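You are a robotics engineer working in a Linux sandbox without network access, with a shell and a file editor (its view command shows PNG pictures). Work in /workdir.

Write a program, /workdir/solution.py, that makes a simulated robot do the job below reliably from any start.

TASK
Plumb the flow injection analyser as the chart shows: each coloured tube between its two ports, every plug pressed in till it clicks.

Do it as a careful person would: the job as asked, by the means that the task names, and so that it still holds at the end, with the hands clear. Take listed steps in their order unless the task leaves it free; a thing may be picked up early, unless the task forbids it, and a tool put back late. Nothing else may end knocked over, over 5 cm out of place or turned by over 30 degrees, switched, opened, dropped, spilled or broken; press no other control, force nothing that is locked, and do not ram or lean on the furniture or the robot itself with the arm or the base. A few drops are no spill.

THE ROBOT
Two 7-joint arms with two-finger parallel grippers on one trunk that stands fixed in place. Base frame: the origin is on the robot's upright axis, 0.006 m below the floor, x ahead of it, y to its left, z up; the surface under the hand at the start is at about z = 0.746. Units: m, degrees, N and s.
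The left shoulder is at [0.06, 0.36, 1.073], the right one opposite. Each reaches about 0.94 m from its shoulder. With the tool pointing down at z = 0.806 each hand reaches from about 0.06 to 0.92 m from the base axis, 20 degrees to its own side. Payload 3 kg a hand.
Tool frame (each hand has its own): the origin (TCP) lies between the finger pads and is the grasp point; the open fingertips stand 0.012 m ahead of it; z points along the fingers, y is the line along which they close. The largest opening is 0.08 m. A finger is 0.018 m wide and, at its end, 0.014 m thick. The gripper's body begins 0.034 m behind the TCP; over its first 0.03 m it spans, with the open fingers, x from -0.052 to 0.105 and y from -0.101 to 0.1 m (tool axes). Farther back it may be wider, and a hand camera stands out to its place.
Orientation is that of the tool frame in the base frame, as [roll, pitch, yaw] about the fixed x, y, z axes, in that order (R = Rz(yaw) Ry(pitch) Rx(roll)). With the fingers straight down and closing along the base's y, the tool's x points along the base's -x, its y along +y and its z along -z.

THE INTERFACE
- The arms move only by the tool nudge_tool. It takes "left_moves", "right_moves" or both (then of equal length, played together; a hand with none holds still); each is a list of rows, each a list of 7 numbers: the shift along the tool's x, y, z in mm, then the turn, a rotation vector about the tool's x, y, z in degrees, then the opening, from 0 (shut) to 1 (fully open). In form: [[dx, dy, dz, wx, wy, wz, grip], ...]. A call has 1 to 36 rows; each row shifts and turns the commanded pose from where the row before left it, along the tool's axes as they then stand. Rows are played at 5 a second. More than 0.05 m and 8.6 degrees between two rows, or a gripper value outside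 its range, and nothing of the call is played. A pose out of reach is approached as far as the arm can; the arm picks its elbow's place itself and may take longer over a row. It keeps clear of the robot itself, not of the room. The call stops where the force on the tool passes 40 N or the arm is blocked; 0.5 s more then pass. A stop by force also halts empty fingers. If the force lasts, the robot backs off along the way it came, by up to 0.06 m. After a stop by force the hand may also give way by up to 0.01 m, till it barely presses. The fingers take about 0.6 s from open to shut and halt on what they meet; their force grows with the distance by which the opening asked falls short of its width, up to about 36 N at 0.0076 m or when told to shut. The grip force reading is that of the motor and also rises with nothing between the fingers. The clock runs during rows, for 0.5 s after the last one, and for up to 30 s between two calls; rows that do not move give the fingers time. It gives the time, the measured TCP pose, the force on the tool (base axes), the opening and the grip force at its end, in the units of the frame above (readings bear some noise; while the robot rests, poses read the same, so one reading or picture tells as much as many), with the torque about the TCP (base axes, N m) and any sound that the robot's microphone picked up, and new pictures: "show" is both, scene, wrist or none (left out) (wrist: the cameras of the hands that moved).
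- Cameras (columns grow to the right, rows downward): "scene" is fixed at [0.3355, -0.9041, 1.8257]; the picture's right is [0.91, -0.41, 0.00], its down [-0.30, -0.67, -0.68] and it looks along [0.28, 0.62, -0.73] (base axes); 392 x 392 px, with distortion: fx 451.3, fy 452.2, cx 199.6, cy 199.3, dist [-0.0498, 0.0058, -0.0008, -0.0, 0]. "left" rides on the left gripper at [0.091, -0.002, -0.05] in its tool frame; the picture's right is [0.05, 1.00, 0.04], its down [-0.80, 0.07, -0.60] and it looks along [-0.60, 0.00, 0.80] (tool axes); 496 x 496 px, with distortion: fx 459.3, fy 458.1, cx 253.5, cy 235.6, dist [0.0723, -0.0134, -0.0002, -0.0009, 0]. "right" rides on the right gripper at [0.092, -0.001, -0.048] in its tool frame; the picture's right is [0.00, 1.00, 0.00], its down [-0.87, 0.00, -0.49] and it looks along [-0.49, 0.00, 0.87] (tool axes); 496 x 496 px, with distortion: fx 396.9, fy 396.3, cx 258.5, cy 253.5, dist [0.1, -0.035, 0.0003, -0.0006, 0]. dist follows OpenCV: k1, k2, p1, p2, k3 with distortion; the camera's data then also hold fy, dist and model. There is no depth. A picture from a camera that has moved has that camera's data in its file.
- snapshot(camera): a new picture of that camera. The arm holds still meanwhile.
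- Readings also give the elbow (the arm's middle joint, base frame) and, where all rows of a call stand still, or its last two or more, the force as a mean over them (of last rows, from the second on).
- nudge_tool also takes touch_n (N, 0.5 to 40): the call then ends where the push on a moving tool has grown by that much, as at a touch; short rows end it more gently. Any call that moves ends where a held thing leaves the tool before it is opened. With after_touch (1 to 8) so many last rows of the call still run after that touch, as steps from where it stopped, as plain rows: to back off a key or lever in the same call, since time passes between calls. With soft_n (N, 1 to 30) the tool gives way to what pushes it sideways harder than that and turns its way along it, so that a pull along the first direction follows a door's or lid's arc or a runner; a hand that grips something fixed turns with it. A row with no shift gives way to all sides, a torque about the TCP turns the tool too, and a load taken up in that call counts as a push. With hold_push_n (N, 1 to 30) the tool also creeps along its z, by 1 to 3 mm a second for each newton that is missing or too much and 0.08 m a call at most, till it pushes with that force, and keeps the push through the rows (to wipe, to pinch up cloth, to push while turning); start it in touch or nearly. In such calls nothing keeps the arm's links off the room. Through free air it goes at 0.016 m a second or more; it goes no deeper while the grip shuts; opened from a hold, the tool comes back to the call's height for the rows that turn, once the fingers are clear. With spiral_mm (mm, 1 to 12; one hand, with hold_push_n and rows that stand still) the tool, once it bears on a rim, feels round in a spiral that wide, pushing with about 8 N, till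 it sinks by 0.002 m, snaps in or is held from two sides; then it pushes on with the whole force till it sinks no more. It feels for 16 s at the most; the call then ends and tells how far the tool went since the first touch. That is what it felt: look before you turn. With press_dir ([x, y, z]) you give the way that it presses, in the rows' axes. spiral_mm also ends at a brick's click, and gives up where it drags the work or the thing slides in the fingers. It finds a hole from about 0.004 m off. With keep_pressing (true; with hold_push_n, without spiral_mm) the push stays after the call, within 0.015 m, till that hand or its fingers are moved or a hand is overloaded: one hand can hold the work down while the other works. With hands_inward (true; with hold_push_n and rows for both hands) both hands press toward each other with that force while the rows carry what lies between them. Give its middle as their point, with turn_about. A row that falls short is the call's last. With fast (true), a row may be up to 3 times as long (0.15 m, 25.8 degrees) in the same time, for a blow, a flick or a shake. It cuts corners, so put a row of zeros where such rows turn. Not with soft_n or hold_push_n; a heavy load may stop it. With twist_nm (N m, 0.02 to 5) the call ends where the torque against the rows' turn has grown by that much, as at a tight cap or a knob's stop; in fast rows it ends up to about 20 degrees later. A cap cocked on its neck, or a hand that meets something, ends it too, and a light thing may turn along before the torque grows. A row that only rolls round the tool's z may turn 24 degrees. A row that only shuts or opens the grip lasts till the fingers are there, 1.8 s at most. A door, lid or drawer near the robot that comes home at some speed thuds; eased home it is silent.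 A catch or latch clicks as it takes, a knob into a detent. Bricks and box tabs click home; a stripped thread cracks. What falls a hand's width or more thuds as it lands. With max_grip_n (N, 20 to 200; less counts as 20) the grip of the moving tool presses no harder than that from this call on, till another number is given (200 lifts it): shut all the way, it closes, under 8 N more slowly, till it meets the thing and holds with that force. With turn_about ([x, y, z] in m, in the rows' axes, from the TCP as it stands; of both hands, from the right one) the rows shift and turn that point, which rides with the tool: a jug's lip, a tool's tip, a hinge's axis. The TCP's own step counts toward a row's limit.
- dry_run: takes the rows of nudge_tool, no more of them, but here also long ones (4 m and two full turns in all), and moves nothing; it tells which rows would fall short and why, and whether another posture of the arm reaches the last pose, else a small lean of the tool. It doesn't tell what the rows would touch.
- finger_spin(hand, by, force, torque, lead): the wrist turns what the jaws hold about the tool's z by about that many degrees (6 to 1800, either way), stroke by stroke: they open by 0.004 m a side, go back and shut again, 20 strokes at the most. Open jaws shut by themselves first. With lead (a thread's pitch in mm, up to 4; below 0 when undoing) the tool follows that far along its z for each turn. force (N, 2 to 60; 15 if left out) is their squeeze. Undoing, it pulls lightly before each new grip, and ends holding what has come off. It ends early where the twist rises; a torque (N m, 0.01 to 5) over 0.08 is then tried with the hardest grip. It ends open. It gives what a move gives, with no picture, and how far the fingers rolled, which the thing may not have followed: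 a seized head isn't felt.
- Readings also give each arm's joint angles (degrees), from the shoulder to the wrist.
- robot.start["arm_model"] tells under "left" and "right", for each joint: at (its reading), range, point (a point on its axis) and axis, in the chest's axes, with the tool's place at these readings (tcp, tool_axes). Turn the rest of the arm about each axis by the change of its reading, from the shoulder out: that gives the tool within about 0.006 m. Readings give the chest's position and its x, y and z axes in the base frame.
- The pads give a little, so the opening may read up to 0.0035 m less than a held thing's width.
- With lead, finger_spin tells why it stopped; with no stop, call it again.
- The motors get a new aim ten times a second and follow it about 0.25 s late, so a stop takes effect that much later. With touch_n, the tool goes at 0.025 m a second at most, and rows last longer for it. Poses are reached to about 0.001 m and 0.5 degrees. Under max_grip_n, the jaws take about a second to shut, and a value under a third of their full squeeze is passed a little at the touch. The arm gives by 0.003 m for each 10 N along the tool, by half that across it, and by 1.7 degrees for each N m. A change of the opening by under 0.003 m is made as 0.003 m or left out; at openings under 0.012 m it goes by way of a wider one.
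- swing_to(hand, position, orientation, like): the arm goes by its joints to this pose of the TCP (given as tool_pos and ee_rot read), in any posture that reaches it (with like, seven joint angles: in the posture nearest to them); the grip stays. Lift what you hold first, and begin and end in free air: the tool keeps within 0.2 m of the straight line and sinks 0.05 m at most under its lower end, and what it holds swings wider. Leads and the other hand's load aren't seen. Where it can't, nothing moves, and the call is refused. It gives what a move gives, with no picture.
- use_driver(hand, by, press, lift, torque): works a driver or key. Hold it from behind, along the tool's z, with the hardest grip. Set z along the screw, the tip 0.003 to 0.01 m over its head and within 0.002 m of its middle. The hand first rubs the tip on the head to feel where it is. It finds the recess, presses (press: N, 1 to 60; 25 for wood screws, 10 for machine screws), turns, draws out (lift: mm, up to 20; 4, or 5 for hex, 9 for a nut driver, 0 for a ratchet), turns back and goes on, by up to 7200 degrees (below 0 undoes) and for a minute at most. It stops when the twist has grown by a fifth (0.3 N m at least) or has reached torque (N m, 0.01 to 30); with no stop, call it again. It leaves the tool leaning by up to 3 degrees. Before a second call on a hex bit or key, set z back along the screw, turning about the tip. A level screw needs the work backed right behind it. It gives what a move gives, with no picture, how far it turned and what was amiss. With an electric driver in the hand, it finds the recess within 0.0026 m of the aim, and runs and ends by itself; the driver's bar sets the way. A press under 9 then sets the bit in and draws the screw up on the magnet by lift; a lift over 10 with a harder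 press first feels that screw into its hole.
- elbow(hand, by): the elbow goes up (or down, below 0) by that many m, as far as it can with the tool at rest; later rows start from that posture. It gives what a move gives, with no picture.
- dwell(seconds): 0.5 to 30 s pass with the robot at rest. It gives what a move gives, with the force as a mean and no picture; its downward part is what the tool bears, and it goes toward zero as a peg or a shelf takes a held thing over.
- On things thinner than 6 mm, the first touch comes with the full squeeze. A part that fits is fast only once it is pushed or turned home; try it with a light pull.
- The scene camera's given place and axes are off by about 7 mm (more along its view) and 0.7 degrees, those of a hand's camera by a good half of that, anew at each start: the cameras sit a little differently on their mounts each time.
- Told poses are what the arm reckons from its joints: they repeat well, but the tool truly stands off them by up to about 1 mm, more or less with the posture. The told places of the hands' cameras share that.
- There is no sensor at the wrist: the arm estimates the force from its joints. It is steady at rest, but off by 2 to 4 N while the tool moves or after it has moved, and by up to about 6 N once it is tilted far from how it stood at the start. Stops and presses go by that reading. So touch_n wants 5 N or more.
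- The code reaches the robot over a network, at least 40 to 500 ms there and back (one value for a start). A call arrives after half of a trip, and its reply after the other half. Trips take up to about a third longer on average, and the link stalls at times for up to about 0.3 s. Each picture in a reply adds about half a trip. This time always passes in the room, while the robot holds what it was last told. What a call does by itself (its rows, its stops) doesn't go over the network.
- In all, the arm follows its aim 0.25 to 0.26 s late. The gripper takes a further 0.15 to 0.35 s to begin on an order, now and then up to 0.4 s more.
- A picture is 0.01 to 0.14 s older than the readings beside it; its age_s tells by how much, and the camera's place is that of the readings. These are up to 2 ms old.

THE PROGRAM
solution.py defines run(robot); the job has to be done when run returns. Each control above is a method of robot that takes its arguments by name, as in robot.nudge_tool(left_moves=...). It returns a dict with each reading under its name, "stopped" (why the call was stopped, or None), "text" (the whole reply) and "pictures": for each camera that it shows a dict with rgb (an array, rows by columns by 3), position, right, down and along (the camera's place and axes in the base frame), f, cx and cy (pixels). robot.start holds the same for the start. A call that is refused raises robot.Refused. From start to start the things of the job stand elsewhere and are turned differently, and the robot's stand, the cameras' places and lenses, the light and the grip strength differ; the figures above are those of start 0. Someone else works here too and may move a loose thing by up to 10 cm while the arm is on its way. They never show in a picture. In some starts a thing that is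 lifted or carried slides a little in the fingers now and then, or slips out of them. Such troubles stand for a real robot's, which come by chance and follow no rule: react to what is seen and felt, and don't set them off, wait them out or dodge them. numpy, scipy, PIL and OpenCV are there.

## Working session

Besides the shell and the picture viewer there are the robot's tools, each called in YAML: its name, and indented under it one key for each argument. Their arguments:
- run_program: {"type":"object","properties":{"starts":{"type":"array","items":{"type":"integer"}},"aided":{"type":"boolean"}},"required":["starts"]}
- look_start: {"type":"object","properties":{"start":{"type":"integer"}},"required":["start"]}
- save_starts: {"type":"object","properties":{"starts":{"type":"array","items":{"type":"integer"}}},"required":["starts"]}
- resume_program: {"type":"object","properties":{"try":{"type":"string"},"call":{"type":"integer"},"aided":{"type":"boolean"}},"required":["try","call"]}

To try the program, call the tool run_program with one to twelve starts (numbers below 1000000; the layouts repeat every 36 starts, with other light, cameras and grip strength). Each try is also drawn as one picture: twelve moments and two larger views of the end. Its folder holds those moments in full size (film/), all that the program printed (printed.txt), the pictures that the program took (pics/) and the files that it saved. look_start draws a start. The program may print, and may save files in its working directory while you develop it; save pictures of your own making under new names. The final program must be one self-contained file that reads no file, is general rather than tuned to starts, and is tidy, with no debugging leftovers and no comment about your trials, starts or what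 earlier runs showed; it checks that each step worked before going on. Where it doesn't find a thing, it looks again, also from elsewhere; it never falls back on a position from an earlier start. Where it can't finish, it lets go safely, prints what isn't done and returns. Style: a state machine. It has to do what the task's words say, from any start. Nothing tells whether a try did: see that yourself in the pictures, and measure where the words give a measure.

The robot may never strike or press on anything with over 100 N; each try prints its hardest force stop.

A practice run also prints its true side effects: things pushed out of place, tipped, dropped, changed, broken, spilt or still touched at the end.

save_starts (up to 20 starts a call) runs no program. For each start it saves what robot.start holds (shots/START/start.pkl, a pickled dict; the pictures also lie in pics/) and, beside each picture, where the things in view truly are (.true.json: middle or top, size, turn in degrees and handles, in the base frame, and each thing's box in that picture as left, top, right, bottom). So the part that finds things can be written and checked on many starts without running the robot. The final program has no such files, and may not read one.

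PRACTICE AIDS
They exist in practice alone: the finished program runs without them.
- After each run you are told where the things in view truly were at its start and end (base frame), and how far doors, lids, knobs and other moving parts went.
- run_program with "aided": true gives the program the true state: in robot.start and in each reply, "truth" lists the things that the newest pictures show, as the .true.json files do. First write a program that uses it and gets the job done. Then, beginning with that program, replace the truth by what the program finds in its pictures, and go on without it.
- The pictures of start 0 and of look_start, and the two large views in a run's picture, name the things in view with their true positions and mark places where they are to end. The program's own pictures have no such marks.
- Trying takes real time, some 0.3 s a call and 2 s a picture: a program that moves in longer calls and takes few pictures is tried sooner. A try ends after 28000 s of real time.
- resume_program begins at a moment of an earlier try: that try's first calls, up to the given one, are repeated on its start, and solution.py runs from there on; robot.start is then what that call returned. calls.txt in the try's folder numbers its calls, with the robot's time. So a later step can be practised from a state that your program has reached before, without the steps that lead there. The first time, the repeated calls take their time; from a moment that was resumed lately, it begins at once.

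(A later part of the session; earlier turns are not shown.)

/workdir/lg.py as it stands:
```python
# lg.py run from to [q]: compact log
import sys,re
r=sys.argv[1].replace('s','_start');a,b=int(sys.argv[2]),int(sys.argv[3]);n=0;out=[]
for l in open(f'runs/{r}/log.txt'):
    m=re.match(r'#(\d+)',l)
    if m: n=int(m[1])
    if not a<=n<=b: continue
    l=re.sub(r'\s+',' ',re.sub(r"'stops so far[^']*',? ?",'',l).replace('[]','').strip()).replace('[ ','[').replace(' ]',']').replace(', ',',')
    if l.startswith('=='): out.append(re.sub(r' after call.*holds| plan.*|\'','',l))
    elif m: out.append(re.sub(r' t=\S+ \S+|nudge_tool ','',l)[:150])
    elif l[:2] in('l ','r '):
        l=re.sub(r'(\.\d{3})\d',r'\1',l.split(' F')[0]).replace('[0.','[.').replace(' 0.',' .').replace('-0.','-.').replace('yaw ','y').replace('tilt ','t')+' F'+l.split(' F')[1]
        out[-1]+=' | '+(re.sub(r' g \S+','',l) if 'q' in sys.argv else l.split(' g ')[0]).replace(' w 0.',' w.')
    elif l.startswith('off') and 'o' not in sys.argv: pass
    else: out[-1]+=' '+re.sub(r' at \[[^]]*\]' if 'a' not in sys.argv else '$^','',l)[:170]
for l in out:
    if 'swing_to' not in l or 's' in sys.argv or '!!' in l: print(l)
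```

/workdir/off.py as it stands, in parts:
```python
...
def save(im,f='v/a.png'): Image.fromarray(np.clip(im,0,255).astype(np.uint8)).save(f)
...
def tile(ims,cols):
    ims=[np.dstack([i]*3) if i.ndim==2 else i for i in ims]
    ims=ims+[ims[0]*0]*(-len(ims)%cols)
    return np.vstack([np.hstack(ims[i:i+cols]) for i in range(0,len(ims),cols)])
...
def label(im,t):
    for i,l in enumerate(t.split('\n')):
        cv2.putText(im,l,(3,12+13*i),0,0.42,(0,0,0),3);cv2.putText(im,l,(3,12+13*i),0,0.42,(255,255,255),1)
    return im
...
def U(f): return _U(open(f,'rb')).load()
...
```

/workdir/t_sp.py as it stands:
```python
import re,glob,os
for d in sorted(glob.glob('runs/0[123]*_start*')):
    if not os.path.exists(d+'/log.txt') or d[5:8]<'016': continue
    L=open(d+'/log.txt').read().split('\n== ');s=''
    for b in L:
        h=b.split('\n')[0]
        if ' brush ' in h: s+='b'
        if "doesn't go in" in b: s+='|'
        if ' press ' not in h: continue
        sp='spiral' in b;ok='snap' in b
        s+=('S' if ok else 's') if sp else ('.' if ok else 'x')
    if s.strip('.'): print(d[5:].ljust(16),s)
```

```bash
cd /workdir && for s in 33 83 191 212; do echo "--- $s"; awk '/^#/{c=$1} /^!!/{print c,$0}' runs/035_start$s/log.txt | cut -c1-150; done; echo --- 47; awk '/^#/{c=$1} /^!!/{print c,$0}' runs/035_start47/log.txt | cut -c1-130 | head -80; python t_sp.py | grep 035
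```

```text
--- 33
#462 !! green, bring_first: the tube has slipped
#496 !! green, catch: the hanging plug has swung away
#517 !! green, catch: the hanging plug has swung away
#538 !! green, catch: the hanging plug has swung away
#553 !! green, pick: the tube has been moved
#563 !! green, pick: the tube has been moved
#573 !! green, pick: the tube has been moved
#580 !! green, pick: the tube isn't where it seemed to lie
#588 !! green, pick: the tube isn't where it seemed to lie
#602 !! green, pick: the tube isn't where it seemed to lie
#918 !! purple, bring_first: the tube has slipped
#1179 !! all tubes are plumbed
--- 83
#522 !! green, brush: stopped in row 6 (right hand): the force on the tool changed by as much as was asked; the commanded pose now lies on the row's l
#539 !! green, brush: stopped in row 6 (right hand): the force on the tool changed by as much as was asked; the commanded pose now lies on the row's l
#566 !! green, brush: stopped in row 6 (right hand): the force on the tool changed by as much as was asked; the commanded pose now lies on the row's l
#582 !! green, brush: stopped in row 7 (right hand): the force on the tool changed by as much as was asked; the commanded pose now lies on the row's l
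#1025 !! all tubes are plumbed
--- 191
#839 !! black, pick: the tube isn't where it seemed to lie
#978 !! all tubes are plumbed
--- 212
#745 !! black, pick: the tube has been moved
#756 !! black, pick: the tube has been moved
#763 !! black, pick: the tube isn't where it seemed to lie
#771 !! black, pick: the tube isn't where it seemed to lie
#781 !! black, pick: the tube can't be reached
#925 !! all tubes are plumbed
--- 47
#535 !! green, brush: stopped in row 6 (right hand): the force on the tool changed by as much as was asked; the commanded pose now
#544 !! green, catch: stopped in row 7 (right hand): the held thing left the tool; the commanded pose is now the measured one
#561 !! green, pick: the tube isn't where it seemed to lie
#580 !! green, search: the tube doesn't show anywhere
#609 !! green, pick: stopped in row 6 (right hand): the force on the tool changed by as much as was asked; the commanded pose now 
#621 !! green, pick: the tube has been moved
#643 !! green, hand_over: the plug doesn't show in the fingers
#648 !! green, hand_over: the plug doesn't show in the fingers
#653 !! green, hand_over: the plug doesn't show in the fingers
#665 !! green, pick: the tube isn't where it seemed to lie
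#756 !! green, draw_back: the plug doesn't go in
#791 !! green, draw_back: the plug doesn't go in
#903 !! orange, draw_back: the plug doesn't go in
#937 !! orange, draw_back: the plug doesn't go in
#971 !! orange, draw_back: the plug doesn't go in
#1005 !! orange, draw_back: the plug doesn't go in
#1039 !! orange, draw_back: the plug doesn't go in
#1073 !! orange, draw_back: the plug doesn't go in
#1107 !! orange, draw_back: the plug doesn't go in
#1141 !! orange, draw_back: the plug doesn't go in
#1175 !! orange, draw_back: the plug doesn't go in
#1209 !! orange, draw_back: the plug doesn't go in
#1244 !! orange, draw_back: the plug doesn't go in
#1279 !! orange, draw_back: the plug doesn't go in
#1428 !! purple, draw_back: the plug doesn't go in
#1471 !! purple, draw_back: the plug doesn't go in
#1514 !! purple, draw_back: the plug doesn't go in
#1556 !! purple, draw_back: the plug doesn't go in
#1598 !! purple, draw_back: the plug doesn't go in
#1641 !! purple, draw_back: the plug doesn't go in
#1683 !! purple, draw_back: the plug doesn't go in
#1725 !! purple, draw_back: the plug doesn't go in
#1767 !! purple, draw_back: the plug doesn't go in
#1809 !! purple, draw_back: the plug doesn't go in
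#1851 !! purple, draw_back: the plug doesn't go in
#1893 !! purple, draw_back: the plug doesn't go in
#1909 !! black, pick: the tube isn't where it seemed to lie
#2037 !! black, draw_back: the plug doesn't go in
#2080 !! black, draw_back: the plug doesn't go in
#2122 !! black, draw_back: the plug doesn't go in
#2165 !! black, draw_back: the plug doesn't go in
#2207 !! black, draw_back: the plug doesn't go in
#2248 !! black, draw_back: the plug doesn't go in
#2291 !! black, draw_back: the plug doesn't go in
#2332 !! black, draw_back: the plug doesn't go in
#2374 !! black, draw_back: the plug doesn't go in
#2416 !! black, draw_back: the plug doesn't go in
#2458 !! black, draw_back: the plug doesn't go in
#2540 !! green, draw_back: the plug has slid up in the fingers
#2612 !! green, draw_back: the plug has slid up in the fingers
#2678 !! green, draw_back: the plug has slid up in the fingers
#2751 !! green, draw_back: the plug has slid up in the fingers
#2818 !! green, draw_back: the plug has slid up in the fingers
#2890 !! green, draw_back: the plug has slid up in the fingers
#2954 !! green, draw_back: the plug has slid up in the fingers
#3028 !! green, draw_back: the plug has slid up in the fingers
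#3092 !! green, draw_back: the plug has slid up in the fingers
#3164 !! green, draw_back: the plug has slid up in the fingers
#3231 !! green, draw_back: the plug has slid up in the fingers
#3301 !! green, draw_back: the plug has slid up in the fingers
#3444 !! orange, draw_back: the plug has slid up in the fingers
#3510 !! orange, draw_back: the plug doesn't go in
#3540 !! orange, draw_back: the plug has slid up in the fingers
#3549 !! orange, hand_over: the plug has turned in the fingers
#3554 !! orange, hand_over: the plug has turned in the fingers
#3660 !! orange, draw_back: the plug has slid up in the fingers
#3727 !! orange, draw_back: the plug has slid up in the fingers
#3789 !! orange, draw_back: the plug has slid up in the fingers
#3860 !! orange, draw_back: the plug has slid up in the fingers
#3927 !! orange, draw_back: the plug has slid up in the fingers
#3999 !! orange, draw_back: the plug has slid up in the fingers
#4063 !! orange, draw_back: the plug has slid up in the fingers
#4091 !! not plumbed: orange, green, purple, black
035_start191     .......b....b...
035_start33      .......xb....x.b..
035_start47      .......xbbx|xx|xx|xx|xx|xx|xx|xx|xx|xx|xx|xx|xx|xx|xx|xx|xx|xx|xx|xx|xx|xx|xx|xx|xx|xx|.xx|xx|xx|xx|xx|xx|xx|xx|xx|xx|xx|xxxxxxxxxxxxxxx|xxxxxxxx
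035_start64      .......b.......
035_start75      .......x.......
035_start83      .x......bbbbbb.......
```

View /workdir/runs/035_start47/film.png

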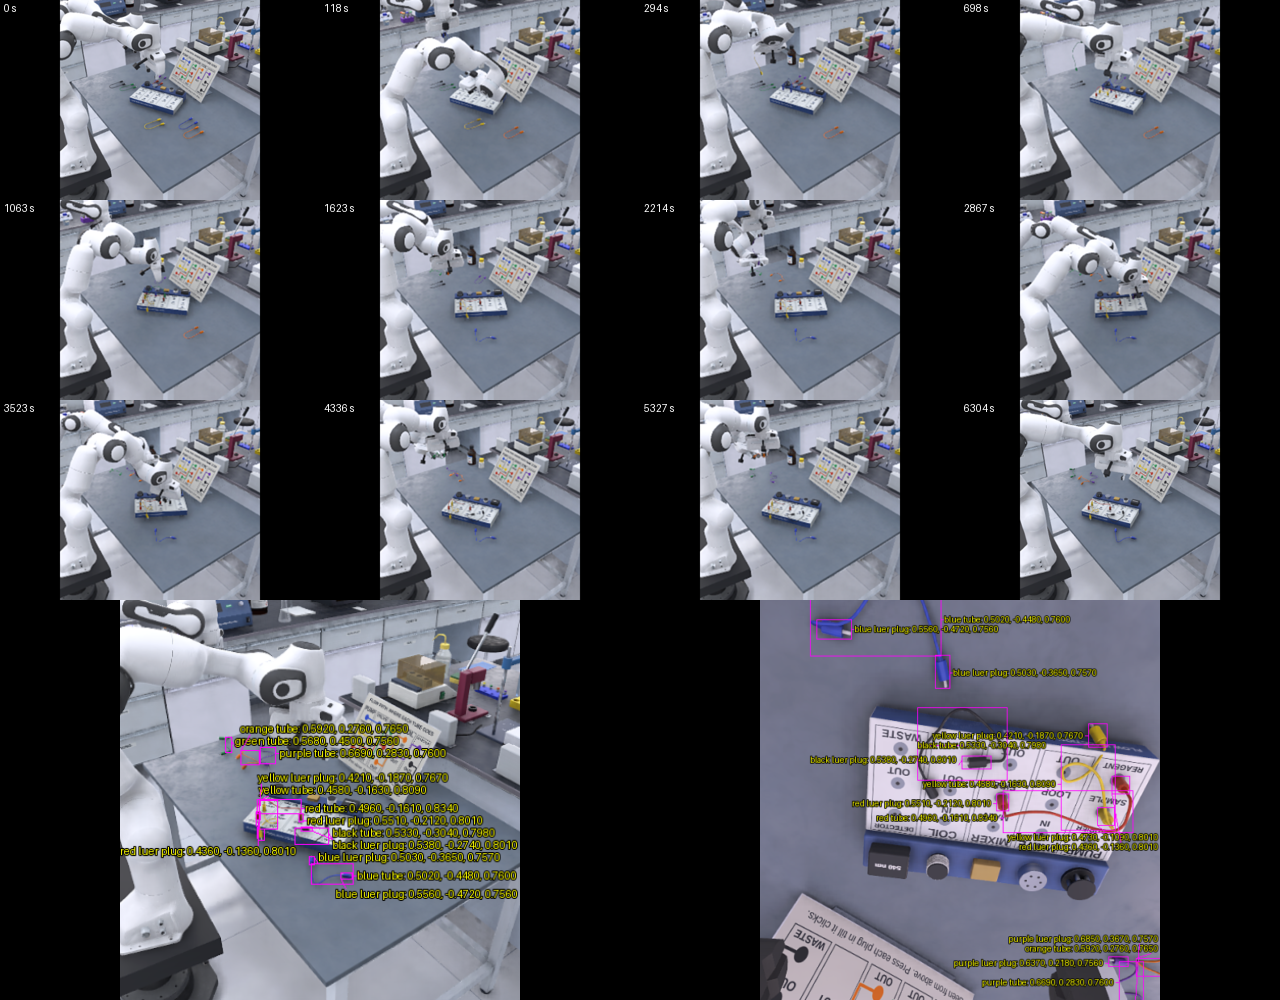

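```bash
cd /workdir && python lg.py 035s47 462 565 | grep -v "^     l \|swing" | cut -c1-250 | head -150
```

```text
#462 1 to port [-0.04 0.93 -2.07] room 18.9 | r [.692 -.084 .824] y75 t.6 F[-0.7,-2.0,1.1] w.0118
#463 1 to port [1.06 0.33 -1.17] room 18.0 | r [.691 -.083 .823] y75 t.6 F[-0.9,-1.9,1.6] w.0118
== green press {right: (rear,[0.5,0.2,-10.4],-89),left: (front,[4.9,0.0,13.9],12)} mouth [0.6925 -0.0835 0.822]
#464 1 to port [0.16 -0.17 -0.47] room 17.3 | r [.692 -.083 .822] y75 t.6 F[-1.1,-2.3,1.3] w.0118
#465 1 to port [0.06 -0.17 0.03] room 16.8 | r [.692 -.083 .822] y75 t.6 F[-1.4,-2.5,2.8] w.0118
#466 1 to port [0.26 -0.07 0.93] room 15.9 | r [.692 -.083 .821] y75 t.6 F[-1.3,-2.6,3.7] w.0118
#467 1 to port [0.16 -0.17 1.33] room 15.5 | r [.692 -.083 .820] y75 t.6 F[-1.6,-2.7,5.2] w.0118
#468 2 to port [0.03 0.04 2.03] room 14.8 | r [.692 -.083 .82] y75 t1.1 F[-1.3,-2.7,8.5] w.0118
#469 2 to port [-0.07 -0.07 2.43] room 14.4 | r [.692 -.083 .819] y75 t1.1 F[-1.6,-3.3,11.2] w.0118
#470 2 to port [0.11 -0.11 3.03] room 13.8 | r [.692 -.083 .819] y75 t1.2 F[-1.3,-1.9,12.1] w.0118
#471 2 to port [0.12 -0.09 3.43] room 13.4 | r [.692 -.083 .818] y75 t1.3 F[-0.9,-3.3,15.3] w.0118
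#472 2 to port [0.32 0.11 4.23] room 12.6 | r [.692 -.083 .817] y75 t1.3 F[-2.2,-4.2,19.1] w.0118
#473 2 ['heard: snap'] to port [0.04 0.13 7.13] room 9.6 | r [.692 -.083 .814] y75 t1.5 F[0.4,-1.6,17.5] w.0118
#474 4 to port [0.2 0.19 7.33] room 9.5 | r [.692 -.083 .814] y75 t.8 F[-0.2,-2.1,-0.3] w.0118
== green release {right: (rear,[0.5,0.2,-10.4],-89),left: (front,[4.9,0.0,13.9],12)}
#475 1 | r [.692 -.083 .815] y75 t.8 F[-1.0,-2.8,0.5] w.0208
#476 3 | r [.691 -.083 .839] y75 t.8 F[-0.5,-1.0,0.5] w.0208
#477 1 | r [.691 -.083 .839] y75 t.8 F[-0.6,-1.0,0.7] w.0398
== green rise {left: (front,[4.9,0.0,13.9],12)}
#478 10 {'touch_n': 8} | r [.691 -.083 .949] y75 t.8 F[-1.0,-1.9,0.4] w.0398
== green hand_over {left: (front,[4.9,0.0,13.9],12)}
#479 26 | l [.694 .031 .914] y-94 t48.1 F[-1.8,1.4,0.8] w.0115 | r [.692 -.102 .992] y-90 t57.9 F[0.3,-3.3,0.2] w.0297
#480 look right fit43 locate v[480] 0.90 [0.92] d=[1.1 -1.2 -2.8] lean=[-1.3 1.1] tilt 56.3 TRUE err [-1. 0.1 3.] tilt 58
#481 9 | r [.691 -.030 1.048] y-90 t56.4 F[-1.1,-2.7,-0.1] w.0297
#482 13 | r [.692 -.013 .940] y-90 t56.1 F[0.0,-2.5,0.5] w.0297
#483 look right fit44 locate v[483,480] 0.93 [0.98 0.91] d=[-0.4 0.5 1.4] lean=[0.6 -0.9] tilt 57.1 TRUE err [-0.7 0.9 1.8] tilt 58
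#484 4 | r [.691 .008 .925] y-90 t57.2 F[-0.4,-2.7,-0.4] w.0297
#485 1 | r [.691 .008 .924] y-90 t57.4 F[1.8,-2.7,-0.3] w.012
#486 1 | l [.695 .031 .914] y-94 t48.1 F[-1.2,1.0,0.7] w.0305
#487 6 | l [.704 .076 .919] y-94 t48.1 F[0.0,-0.4,-0.7] w.0305
== green bring_second {right: (rear,[-0.0,-0.0,-10.2],-90)}
#488 8 | l [.620 .137 .998] y-110 t42.6 F[0.1,0.7,0.5] w.0305 | r [.670 -.050 .933] y-56 t38.9 F[0.1,-2.7,0.5] w.012
#489 9 | l [.620 .137 .998] y-110 t42.7 F[0.2,0.8,0.5] w.0305 | r [.655 -.068 .933] y-22 t18.4 F[-0.1,-1.7,-0.3] w.012
#490 8 | l [.620 .138 .998] y-110 t42.7 F[0.1,0.8,0.4] w.0305 | r [.579 -.078 .92] y12 t.2 F[0.6,-2.8,-0.5] w.012
#491 look right
#492 6 | l [.620 .057 .975] y-110 t42.1 F[-0.3,0.0,1.0] w.0305 | r [.579 -.077 .872] y13 t.1 F[-0.8,-2.0,1.3] w.012
#493 5 | l [.620 .057 .938] y-110 t42.6 F[-0.2,0.9,0.4] w.0305 | r [.579 -.077 .833] y12 t.2 F[-0.2,-3.1,1.9] w.012
== green line_up {right: (rear,[-0.0,-0.0,-10.2],-90)}
#494 look right
#495 look left
#496 4 to port [0.79 -0.51 -12.] room 28.7 | l [.643 .048 .953] y-120 t42.9 F[0.2,1.3,0.1] w.0305
#497 look left
#498 4 to port [0.74 -0.4 -11.8] room 28.5 | l [.620 .058 .939] y-110 t42.8 F[-1.5,-0.3,0.0] w.0305 anchor True [-0.27 -0.95 0.] anchor True [-1.07 -2.87 0.] anchor True [-1.34 -4.58 0.] fit45 locate v[494,495,497] 0.69 [0.79 0.59 0.7] d=[-0.1 -0.6 -
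#499 3 to port [-0.2 -0.01 -5.86] room 21.7 | r [.579 -.077 .826] y12 t.9 F[0.0,-2.0,-0.1] w.012
#500 1 to port [-0.1 0.09 -4.96] room 20.8 | r [.579 -.077 .826] y12 t.9 F[-0.1,-1.8,-0.1] w.012
#501 1 to port [-0.3 -0.11 -4.06] room 19.9 | r [.579 -.077 .825] y12 t.9 F[-0.2,-1.9,0.4] w.012
#502 1 to port [-0.3 -0.01 -3.06] room 18.9 | r [.579 -.077 .824] y12 t.9 F[-0.1,-1.9,0.6] w.012
#503 1 to port [-0.4 -0.11 -1.96] room 17.8 | r [.579 -.077 .823] y12 t.9 F[0.3,-2.1,0.7] w.012
#504 1 to port [-0.1 0.09 -1.06] room 16.9 | r [.579 -.077 .822] y12 t.9 F[0.0,-1.8,0.8] w.012
== green press {right: (rear,[0.2,0.7,-9.4],-89)} mouth [0.5792 -0.0771 0.821]
#505 1 to port [-0.2 -0.11 -0.26] room 16.1 | r [.579 -.077 .821] y12 t.9 F[0.1,-1.6,1.4] w.012
#506 1 to port [-0.2 -0.11 0.04] room 15.8 | r [.579 -.077 .821] y12 t.9 F[0.2,-1.7,2.7] w.012
#507 1 to port [-0.4 -0.21 0.64] room 15.2 | r [.579 -.077 .820] y12 t.9 F[0.1,-1.8,3.8] w.012
#508 2 to port [-0.1 -0.13 1.14] room 14.7 | r [.579 -.077 .819] y12 t1.1 F[1.7,-2.2,5.9] w.012
#509 2 to port [-0.04 -0.04 1.74] room 14.0 | r [.579 -.077 .819] y12 t1.2 F[0.6,-2.9,10.5] w.012
#510 2 to port [0.02 0.1 2.94] room 12.8 | r [.579 -.077 .818] y12 t1.3 F[-0.3,-2.1,13.3] w.012
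#511 2 to port [0.02 0.1 3.34] room 12.4 | r [.579 -.077 .817] y12 t1.3 F[-1.2,-2.1,15.9] w.012
#512 2 to port [0.17 0.09 5.64] room 10.1 | r [.578 -.077 .815] y12 t1.4 F[0.0,-3.5,17.8] w.012
#513 2 to port [-0.03 0.07 6.34] room 9.4 | r [.579 -.077 .814] y12 t1.6 F[0.5,-2.5,20.1] w.012
#514 4 to port [-0. 0.09 6.34] room 9.5 | r [.579 -.077 .814] y12 t.9 F[0.6,-1.8,1.0] w.012
== green draw_back {right: (rear,[0.2,0.7,-9.4],-89)}
#515 8 | r [.579 -.077 .839] y12 t.9 F[-0.1,-2.6,-0.6] w.012
#516 1 | r [.578 -.077 .833] y12 t1.4 F[0.4,-1.9,0.2] w.012
== green line_up {right: (rear,[0.2,0.7,-9.4],-89)}
#517 look right
#518 look left
#519 4 to port [0.38 -0.01 -12.26] room 28.0 | l [.643 .048 .954] y-120 t42.6 F[-0.5,1.8,-1.1] w.0305
#520 look left
#521 4 to port [0.28 -0.11 -12.16] room 27.9 | l [.621 .057 .938] y-110 t42.9 F[-1.2,-0.7,1.9] w.0305 anchor True [-0.16 -0.98 0.] anchor True [-0.68 -2.84 0.] anchor True [-0.38 -5.64 0.] fit46 locate v[517,518,520] 0.56 [0.65 0.22 0.75] d=[-0.3 -0.
== green brush {right: (rear,[-0.8,0.7,-10.1],-97)}
#522 5 {'touch_n': 12} | l [.621 .057 .976] y-110 t42.9 F[0.4,1.1,1.2] w.0305 | r [.580 -.076 .872] y12 t7.0 F[0.2,-1.9,0.6] w.012
#523 3 {'touch_n': 12} | l [.621 .041 .977] y-110 t42.8 F[0.0,0.5,1.7] w.0305 | r [.580 -.093 .871] y12 t6.9 F[-0.8,-1.0,0.7] w.012
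#524 7 {'touch_n': 12} | l [.621 .041 .938] y-110 t42.9 F[-1.3,0.7,2.8] w.0305 | r [.580 -.093 .823] y12 t6.6 F[-1.2,-1.2,0.5] w.012
#525 6 {'touch_n': 12} | l [.620 .088 .937] y-110 t42.9 F[0.2,1.2,1.5] w.0305 | r [.579 -.046 .822] y12 t6.6 F[-0.9,-3.0,0.2] w.012
#526 4 {'touch_n': 12} | l [.621 .057 .938] y-110 t42.9 F[0.6,1.5,0.5] w.0305 | r [.580 -.076 .826] y12 t7.0 F[-0.8,-1.2,-0.7] w.012
== green line_up {right: (rear,[-0.8,0.7,-10.1],-97)}
#527 look right
#528 look left
#529 4 to port [-0.3 -0.01 -4.91] room 20.5 | l [.644 .048 .954] y-120 t43.0 F[0.9,0.8,1.5] w.0305
#530 look left
#531 4 to port [-0.34 -0.05 -4.81] room 20.4 | l [.621 .057 .938] y-110 t42.8 F[-0.5,0.4,0.7] w.0305 anchor False [0. 0. 0.] anchor False [0. 0. 0.] anchor True [-0.21 -5.95 0.] fit47 locate v[527,528,530] 0.68 [0.82 0.45 0.81] d=[-0.1 1. -0.6] lean=
== green brush {right: (rear,[0.3,-0.2,-9.5],-91)}
#532 6 {'touch_n': 12} | l [.621 .057 .976] y-110 t42.8 F[0.2,1.1,0.1] w.0305 | r [.579 -.077 .871] y12 t1.2 F[-0.5,-1.5,-0.5] w.012
#533 2 {'touch_n': 12} | l [.635 .065 .976] y-110 t42.7 F[0.2,1.1,1.9] w.0305 | r [.593 -.070 .871] y12 t.8 F[-1.4,-2.1,0.9] w.012
#534 7 {'touch_n': 12} | l [.635 .064 .938] y-110 t42.8 F[0.8,-0.1,1.3] w.0305 | r [.593 -.070 .822] y12 t1.3 F[-1.2,-2.1,0.4] w.012
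#535 6 {'touch_n': 12} ["stopped in row 6 (right hand): the force on the tool changed by as much as was asked; the commanded pose now lies on the row' | l [.602 .047 .938] y-110 t42.8 F[-1.0,0.3,0.5] w.0305 | r [.563 -.084 .824] y13 t.7 F[1.6,0.4,1.4
== green take_stock {right: (rear,[0.3,-0.2,-9.5],-91)}
#536 dwell 0 {'seconds': 1.0}
#537 1 | l [.602 .047 .939] y-110 t42.8 F[-0.8,0.2,0.4] w.0305
#538 8 | l [.620 .099 .997] y-110 t42.8 F[0.8,0.2,-0.4] w.0305
== green bring_second {right: (rear,[0.3,-0.2,-9.5],-91)}
#539 7 ['heard: pop'] | l [.635 .183 1.009] y-110 t42.6 F[-1.0,-1.0,0.2] w.0305 | r [.653 -.088 .932] y5 t1.3 F[-0.5,-2.0,0.5] w.012
#540 5 | l [.635 .183 1.009] y-110 t42.6 F[-0.7,-1.3,0.4] w.0305 | r [.578 -.077 .918] y-2 t1.0 F[-0.2,-1.5,1.0] w.012
#541 look right TRACK moved [-7. 15.2 0.] 0.0
== green take_stock {right: (rear,[0.3,-0.2,-9.5],-91)}
#542 dwell 0 {'seconds': 1.0}
#543 1 | l [.635 .183 1.009] y-110 t42.6 F[-0.8,-1.3,0.4] w.0305
== green catch {right: (rear,[0.3,-0.2,-9.5],-91)}
#544 7 ['heard: thud','stopped in row 7 (right hand): the held thing left the tool; the commanded pose is now the measured one'] | l [.635 .183 1.039] y-110 t42.6 F[-0.6,-0.7,0.0] w.0405 | r [.579 -.076 1.040] y-3 t.9 F[-1.2,-1.4,0.5] w.0 !! green,ca
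== green take_stock {right: (rear,[0.3,-0.2,-9.5],-91)}
#545 dwell 0 {'seconds': 1.0}
#546 1 | r [.579 -.076 1.040] y-3 t1.0 F[-1.2,-1.6,0.2] w.03
#547 1 | l [.635 .183 1.039] y-110 t42.6 F[-0.7,-0.8,0.0] w.0405
== green search {}
#548 19 | l [.527 .459 1.205] y-0 t18.4 F[0.2,0.3,0.0] w.08 | r [.533 -.505 1.204] y-0 t17.0 F[-0.2,-0.6,-0.8] w.08
#553 look left
#554 look right
#557 11 | l [.648 .198 1.176] y0 t5.6 F[-1.6,1.5,-0.6] w.08 | r [.653 -.245 1.177] y0 t4.0 F[-0.5,-2.7,1.1] w.08
#558 look left
#559 look right
== green pick {}
#560 19 | l [.500 .361 1.12] y-40 t.1 F[0.1,-0.8,0.4] w.08 | r [.729 -.096 1.030] y123 t14.0 F[-1.0,-1.4,0.2] w.08
#561 look right !! green,pick: the tube isn't where it seemed to lie
== green take_stock {}
#562 dwell 0 {'seconds': 1.0}
#563 1 | l [.500 .361 1.119] y-40 t.1 F[0.0,-0.7,0.3] w.08
#564 1 | r [.729 -.096 1.029] y123 t14.0 F[-0.8,-1.3,0.1] w.08
== green search {}
#565 19 | l [.646 .198 1.178] y0 t5.0 F[-1.1,0.8,1.4] w.08 | r [.652 -.246 1.177] y0 t3.9 F[0.1,-2.1,0.4] w.08
```

```bash
cd /workdir && python lg.py 035s83 505 590 | grep -v "^     l \|swing\|look\|to port" | cut -c1-300 | sed 's/the force on the tool changed.*row.s/TOUCH/' | head -90
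```

```text
== green brush {right: (rear,[-0.2,-1.1,-10.5],-88)}
#509 5 {'touch_n': 12} | l [.526 .103 .981] y-70 t38.1 F[1.1,-1.5,0.5] w.0297 | r [.578 -.079 .871] y-2 t2.2 F[0.9,0.6,-3.3] w.0119
#510 3 {'touch_n': 12} | l [.515 .091 .982] y-70 t38.1 F[0.7,-1.5,0.6] w.0297 | r [.568 -.091 .869] y-3 t2.4 F[6.0,2.7,-5.1] w.0119
#511 6 {'touch_n': 12} | l [.514 .091 .944] y-70 t38.5 F[-0.6,-2.6,2.2] w.0297 | r [.567 -.090 .824] y-3 t2.3 F[-1.4,-0.5,-0.8] w.0119
#512 4 {'touch_n': 12} | l [.538 .113 .943] y-70 t38.2 F[-1.1,-2.5,0.0] w.0297 | r [.590 -.069 .822] y-3 t2.3 F[-1.7,-0.1,-1.4] w.0119
#513 2 {'touch_n': 12} | l [.526 .102 .943] y-70 t38.2 F[1.4,-1.2,-0.2] w.0297 | r [.579 -.079 .826] y-3 t2.0 F[-1.1,0.8,-1.5] w.0119
== green line_up {right: (rear,[-0.2,-1.1,-10.5],-88)}
== green brush {right: (rear,[-0.0,-0.3,-10.3],-89)}
#519 6 {'touch_n': 12} | l [.526 .101 .981] y-70 t38.7 F[0.0,-1.7,-0.9] w.0297 | r [.579 -.079 .870] y-3 t1.6 F[-1.0,0.7,-1.9] w.0119
#520 3 {'touch_n': 12} | l [.529 .117 .981] y-70 t38.7 F[-0.2,-3.1,0.5] w.0297 | r [.581 -.062 .871] y-3 t1.2 F[-1.5,0.1,-2.2] w.0119
#521 7 {'touch_n': 12} | l [.528 .117 .944] y-70 t38.7 F[-0.4,-2.8,1.4] w.0297 | r [.581 -.062 .821] y-3 t1.2 F[-0.6,0.5,0.3] w.0119
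#522 6 {'touch_n': 12} ["stopped in row 6 (right hand): the force on the tool changed by as much as was asked; the commanded pose now lies on the row' | l [.522 .074 .944] y-70 t38.7 F[0.2,-1.7,-0.8] w.0297 | r [.576 -.099 .822] y-3 t1.6 F[2.3,5.6,-3.5] w.0119 !! green,brush: stopped in row 6 (right
== green take_stock {right: (rear,[-0.0,-0.3,-10.3],-89)}
#523 dwell 0 {'seconds': 1.0}
#524 1 | l [.523 .074 .944] y-70 t38.7 F[0.1,-1.9,-1.0] w.0297
#525 8 | l [.505 .121 1.006] y-70 t38.7 F[-0.7,-1.9,-1.1] w.0297
== green bring_second {right: (rear,[-0.0,-0.3,-10.3],-89)}
#526 7 | l [.527 .183 1.004] y-70 t38.0 F[-0.2,-3.6,0.6] w.0297 | r [.651 -.084 .931] y-3 t1.3 F[-0.9,-1.4,-2.1] w.0119
#527 5 | l [.526 .183 1.003] y-70 t38.0 F[-0.6,-3.0,0.5] w.0297 | r [.579 -.078 .919] y-3 t1.3 F[1.3,-0.2,-0.3] w.0119
#529 6 | l [.526 .102 .981] y-70 t37.9 F[-0.7,-0.8,0.0] w.0297 | r [.579 -.078 .870] y-2 t1.3 F[-0.1,-0.8,-0.9] w.0119
#530 5 | l [.527 .103 .943] y-70 t38.1 F[0.1,-1.5,0.7] w.0297 | r [.579 -.078 .833] y-2 t1.3 F[0.7,-0.4,-1.2] w.0119
== green line_up {right: (rear,[-0.0,-0.3,-10.3],-89)}
== green brush {right: (rear,[-0.5,-0.2,-10.3],-90)}
#536 5 {'touch_n': 12} | l [.527 .103 .980] y-70 t38.2 F[-0.4,-1.3,-0.5] w.0297 | r [.58 -.079 .870] y-3 t.1 F[-1.5,-1.2,-2.1] w.0119
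#537 3 {'touch_n': 12} | l [.531 .118 .980] y-70 t38.2 F[1.0,-2.9,-0.1] w.0297 | r [.584 -.062 .871] y-2 t.1 F[-0.7,0.1,-1.1] w.0119
#538 7 {'touch_n': 12} | l [.531 .118 .943] y-70 t38.2 F[0.4,-2.1,0.7] w.0297 | r [.584 -.063 .822] y-3 t.4 F[-0.5,-0.5,-2.4] w.0119
#539 6 {'touch_n': 12} ["stopped in row 6 (right hand): the force on the tool changed by as much as was asked; the commanded pose now lies on the row' | l [.519 .077 .941] y-70 t38.2 F[-0.6,-2.2,-0.2] w.0297 | r [.572 -.099 .821] y-3 t.2 F[3.2,5.5,-3.4] w.0119 !! green,brush: stopped in row 6 (right
== green take_stock {right: (rear,[-0.5,-0.2,-10.3],-90)}
#540 dwell 0 {'seconds': 1.0}
#541 1 | l [.519 .077 .941] y-70 t38.2 F[-0.7,-2.3,0.2] w.0297
#542 8 | l [.502 .123 1.004] y-70 t38.2 F[0.3,-1.5,-1.3] w.0297
== green bring_second {right: (rear,[-0.5,-0.2,-10.3],-90)}
#543 7 | l [.527 .183 1.003] y-70 t37.9 F[-1.0,-2.0,0.8] w.0297 | r [.652 -.084 .933] y-3 t.5 F[-0.9,0.1,-2.0] w.0119
#544 5 | l [.526 .183 1.003] y-70 t37.9 F[-1.0,-1.2,0.5] w.0297 | r [.578 -.078 .919] y-3 t.2 F[0.6,1.6,-1.5] w.0119
#546 6 | l [.527 .102 .981] y-70 t37.8 F[-0.5,-0.7,-0.9] w.0297 | r [.580 -.078 .871] y-3 t.2 F[0.9,0.3,-1.2] w.0119
#547 5 | l [.526 .102 .943] y-70 t38.2 F[0.7,-1.2,-0.1] w.0297 | r [.579 -.078 .832] y-3 t.4 F[0.5,0.6,-2.5] w.0119
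== green line_up {right: (rear,[-0.5,-0.2,-10.3],-90)}
== green brush {right: (rear,[0.1,-0.2,-10.3],-89)}
#553 5 {'touch_n': 12} | l [.527 .102 .982] y-70 t38.2 F[0.6,-3.1,-0.9] w.0297 | r [.579 -.078 .870] y-3 t.6 F[1.0,1.6,-3.2] w.0119
#554 2 {'touch_n': 12} | l [.542 .096 .983] y-70 t38.2 F[-0.8,-1.4,-0.1] w.0297 | r [.594 -.084 .870] y-3 t1.1 F[0.7,1.0,-2.6] w.0119
#555 7 {'touch_n': 12} | l [.541 .095 .944] y-70 t38.3 F[-0.9,-1.8,0.5] w.0297 | r [.594 -.084 .821] y-3 t1.1 F[-0.1,-0.3,-1.3] w.0119
#556 6 {'touch_n': 12} | l [.499 .112 .943] y-70 t38.4 F[0.9,-1.7,-0.4] w.0297 | r [.550 -.067 .822] y-3 t.7 F[0.4,-0.8,-1.0] w.0119
#557 4 {'touch_n': 12} | l [.526 .102 .944] y-70 t38.3 F[-1.0,-1.5,-0.4] w.0297 | r [.579 -.079 .825] y-3 t.9 F[-0.6,1.6,-2.7] w.0119
== green line_up {right: (rear,[0.1,-0.2,-10.3],-89)}
== green brush {right: (rear,[-0.5,-0.8,-10.0],-90)}
#563 6 {'touch_n': 12} | l [.526 .102 .983] y-70 t38.3 F[0.6,-2.1,-0.8] w.0297 | r [.579 -.079 .870] y-3 t2.3 F[1.6,1.2,-3.7] w.0119
#564 3 {'touch_n': 12} | l [.541 .107 .982] y-70 t38.3 F[-1.7,-0.9,-0.9] w.0297 | r [.594 -.073 .870] y-3 t2.5 F[-0.5,1.6,-1.6] w.0119
#565 7 {'touch_n': 12} | l [.540 .107 .945] y-70 t38.3 F[-0.1,-2.2,0.2] w.0297 | r [.594 -.074 .822] y-3 t2.5 F[-0.5,-0.2,0.5] w.0119
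#566 6 {'touch_n': 12} ["stopped in row 6 (right hand): the force on the tool changed by as much as was asked; the commanded pose now lies on the row' | l [.498 .091 .945] y-70 t38.3 F[0.1,-1.7,-1.8] w.0297 | r [.556 -.087 .821] y-2 t2.6 F[4.0,3.2,-2.7] w.0119 !! green,brush: stopped in row 6 (right
== green take_stock {right: (rear,[-0.5,-0.8,-10.0],-90)}
#567 dwell 0 {'seconds': 1.0}
#568 1 | l [.498 .091 .945] y-70 t38.3 F[0.2,-1.8,-1.7] w.0297
#569 8 | l [.481 .137 1.008] y-70 t38.3 F[-0.4,-2.0,0.0] w.0297
== green bring_second {right: (rear,[-0.5,-0.8,-10.0],-90)}
#570 7 | l [.527 .182 1.003] y-70 t37.9 F[-0.4,-2.4,0.5] w.0297 | r [.650 -.084 .931] y-3 t2.5 F[-0.2,-0.8,-2.3] w.0119
#571 5 | l [.527 .182 1.003] y-70 t37.9 F[0.1,-2.0,0.5] w.0297 | r [.580 -.079 .919] y-3 t2.4 F[0.2,0.3,-1.2] w.0119
#573 6 | l [.525 .101 .981] y-70 t37.9 F[0.4,-1.5,0.1] w.0297 | r [.579 -.079 .869] y-3 t2.5 F[0.3,-1.0,-1.1] w.0119
#574 5 | l [.527 .102 .943] y-70 t37.9 F[-1.0,-1.0,0.4] w.0297 | r [.579 -.078 .833] y-3 t2.5 F[0.4,0.1,-2.7] w.0119
== green line_up {right: (rear,[-0.5,-0.8,-10.0],-90)}
== green brush {right: (rear,[0.7,-0.5,-9.6],-87)}
#580 5 {'touch_n': 12} | l [.528 .102 .981] y-70 t38.3 F[-0.5,-1.1,-0.3] w.0297 | r [.579 -.079 .870] y-3 t3.0 F[0.7,1.1,-3.4] w.0119
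#581 3 {'touch_n': 12} | l [.511 .097 .980] y-70 t38.3 F[-0.2,-1.4,0.4] w.0297 | r [.563 -.082 .870] y-3 t3.4 F[1.5,0.9,-1.6] w.0119
#582 7 {'touch_n': 12} ["stopped in row 7 (right hand): the force on the tool changed by as much as was asked; the commanded pose now lies on the row' | l [.512 .098 .943] y-70 t38.3 F[0.2,-0.9,-1.1] w.0297 | r [.562 -.082 .820] y-3 t3.3 F[-0.4,0.5,-0.2] w.0119 !! green,brush: stopped in row 7 (righ
== green take_stock {right: (rear,[0.7,-0.5,-9.6],-87)}
#583 dwell 0 {'seconds': 1.0}
#584 1 | l [.512 .098 .943] y-70 t38.3 F[0.4,-0.7,-0.9] w.0297
#585 8 | l [.495 .145 1.006] y-70 t38.3 F[-1.0,-1.2,-0.2] w.0297
== green bring_second {right: (rear,[0.7,-0.5,-9.6],-87)}
#586 7 | l [.526 .182 1.003] y-70 t38.0 F[0.3,-2.0,1.0] w.0297 | r [.651 -.080 .932] y-3 t3.2 F[-0.8,1.2,-3.2] w.0119
#587 5 | l [.525 .182 1.003] y-70 t38.0 F[0.2,-2.0,1.5] w.0297 | r [.578 -.079 .919] y-3 t3.0 F[-0.2,0.3,-1.7] w.0119
#589 6 | l [.526 .102 .981] y-70 t37.6 F[-0.7,-1.1,-1.3] w.0297 | r [.579 -.078 .869] y-3 t3.7 F[-0.2,-0.4,-1.5] w.0119
#590 5 | l [.525 .102 .943] y-70 t38.1 F[0.4,-1.3,0.5] w.0297 | r [.577 -.078 .832] y-3 t3.0 F[-1.0,0.7,-0.2] w.0119
== green line_up {right: (rear,[0.7,-0.5,-9.6],-87)}
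```

```bash
cd /workdir && cat > t_v.py <<'E'
from off import *
r='runs/'+sys.argv[1].replace('s','_start')
save(tile([label(U(f'{r}/v{int(n):04d}.pkl').rgb.copy(),str(n)) for n in sys.argv[2:]],3))
E
ls runs/035_start47/ | grep '^v0[567]' | tr '\n' ' '; python t_v.py 035s47 517 518 527 528 530 541; python lg.py 035s47 565 720 | grep "==\|pop\|thud\|TRACK\|stopped\|!!" | cut -c1-260
```

```text
v0517.pkl v0518.pkl v0520.pkl v0527.pkl v0528.pkl v0530.pkl v0541.pkl v0553.pkl v0554.pkl v0558.pkl v0559.pkl v0561.pkl v0566.pkl v0567.pkl v0569.pkl v0570.pkl v0572.pkl v0573.pkl v0579.pkl v0580.pkl v0587.pkl v0588.pkl v0590.pkl v0591.pkl v0597.pkl v0598.pkl v0602.pkl v0603.pkl v0605.pkl v0608.pkl v0617.pkl v0621.pkl v0629.pkl v0633.pkl v0643.pkl v0648.pkl v0653.pkl v0665.pkl v0670.pkl v0671.pkl v0673.pkl v0674.pkl v0677.pkl v0680.pkl v0692.pkl v0697.pkl v0703.pkl v0705.pkl v0716.pkl v0719.pkl v0726.pkl v0728.pkl v0731.pkl v0733.pkl v0739.pkl v0742.pkl v0743.pkl v0745.pkl v0762.pkl v0765.pkl v0766.pkl v0768.pkl v0779.pkl v0780.pkl v0782.pkl #580 look right !! green,search: the tube doesn't show anywhere
== green take_stock {}
== green search {}
== green pick {}
#609 6 {'touch_n': 12} ["stopped in row 6 (right hand): the force on the tool changed by as much as was asked; the commanded pose now lies on the row' | r [.595 -.060 .823] y80 t20.2 F[-2.3,-4.4,3.2] w.0248 !! green,pick: stopped in row 6 (right hand): the for
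== green take_stock {}
== green pick {}
#621 look right !! green,pick: the tube has been moved
== green take_stock {}
== green pick {}
#635 9 {'touch_n': 6} ["stopped in row 8 (right hand): the force on the tool changed by as much as was asked; the commanded pose now lies on the row's | r [.604 -.047 .81] y232 t4.5 F[-0.2,-2.8,3.4] w.0255
#638 2 ['heard: pop'] | r [.600 -.045 .824] y233 t5.1 F[-0.5,-2.1,-1.1] w.0127
== green hand_over {right: (front,[10.3,0.0,14.0],5)}
#641 6 ['heard: pop'] | l [.499 .359 1.120] y-40 t.0 F[-0.6,1.0,0.8] w.0295 | r [.550 -.110 1.128] y208 t4.2 F[-0.6,-2.6,-0.3] w.0127
#643 look left fit53 locate v[643] 0.00 [0.] d=[-0.1 -0.6 0.5] lean=[-5.6 3.7] tilt 54.2 TRUE err [-68.5 101.1 330.5] tilt 90 !! green,hand_over: the plug doesn't show in the fingers
== green take_stock {right: (front,[10.3,0.0,14.0],5)}
== green hand_over {right: (front,[10.3,0.0,14.0],5)}
#648 look left fit54 locate v[648] 0.00 [0.] d=[0.3 -0.3 0.3] lean=[-7.2 -0.1] tilt 51.2 TRUE err [-68.8 101.3 330.5] tilt 90 !! green,hand_over: the plug doesn't show in the fingers
== green take_stock {right: (front,[10.3,0.0,14.0],5)}
== green hand_over {right: (front,[10.3,0.0,14.0],5)}
#653 look left fit55 locate v[653] 0.00 [0.] d=[-0.2 -0.3 0.6] lean=[-1.2 3.9] tilt 58.2 TRUE err [-68.4 102.2 330.] tilt 90 !! green,hand_over: the plug doesn't show in the fingers
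== green take_stock {right: (front,[10.3,0.0,14.0],5)}
== green put_down {right: (front,[10.3,0.0,14.0],5)}
== green pick {}
#665 look right !! green,pick: the tube isn't where it seemed to lie
== green take_stock {}
== green search {}
== green pick {}
#682 7 {'touch_n': 6} ["stopped in row 7 (right hand): the force on the tool changed by as much as was asked; the commanded pose now lies on the row's | r [.662 -.151 .806] y138 t5.1 F[0.4,-1.5,1.6] w.025
#685 3 ['heard: pop'] | r [.660 -.151 .825] y138 t5.1 F[-0.1,-1.6,0.5] w.0127
== green catch {right: (front,[9.2,-0.0,11.9],-4)}
== green change_hands {right: (front,[9.2,-0.0,11.9],-4),left: (front,[4.9,0.0,13.9],12)}
== green hand_over {left: (front,[4.9,0.0,13.9],12)}
```

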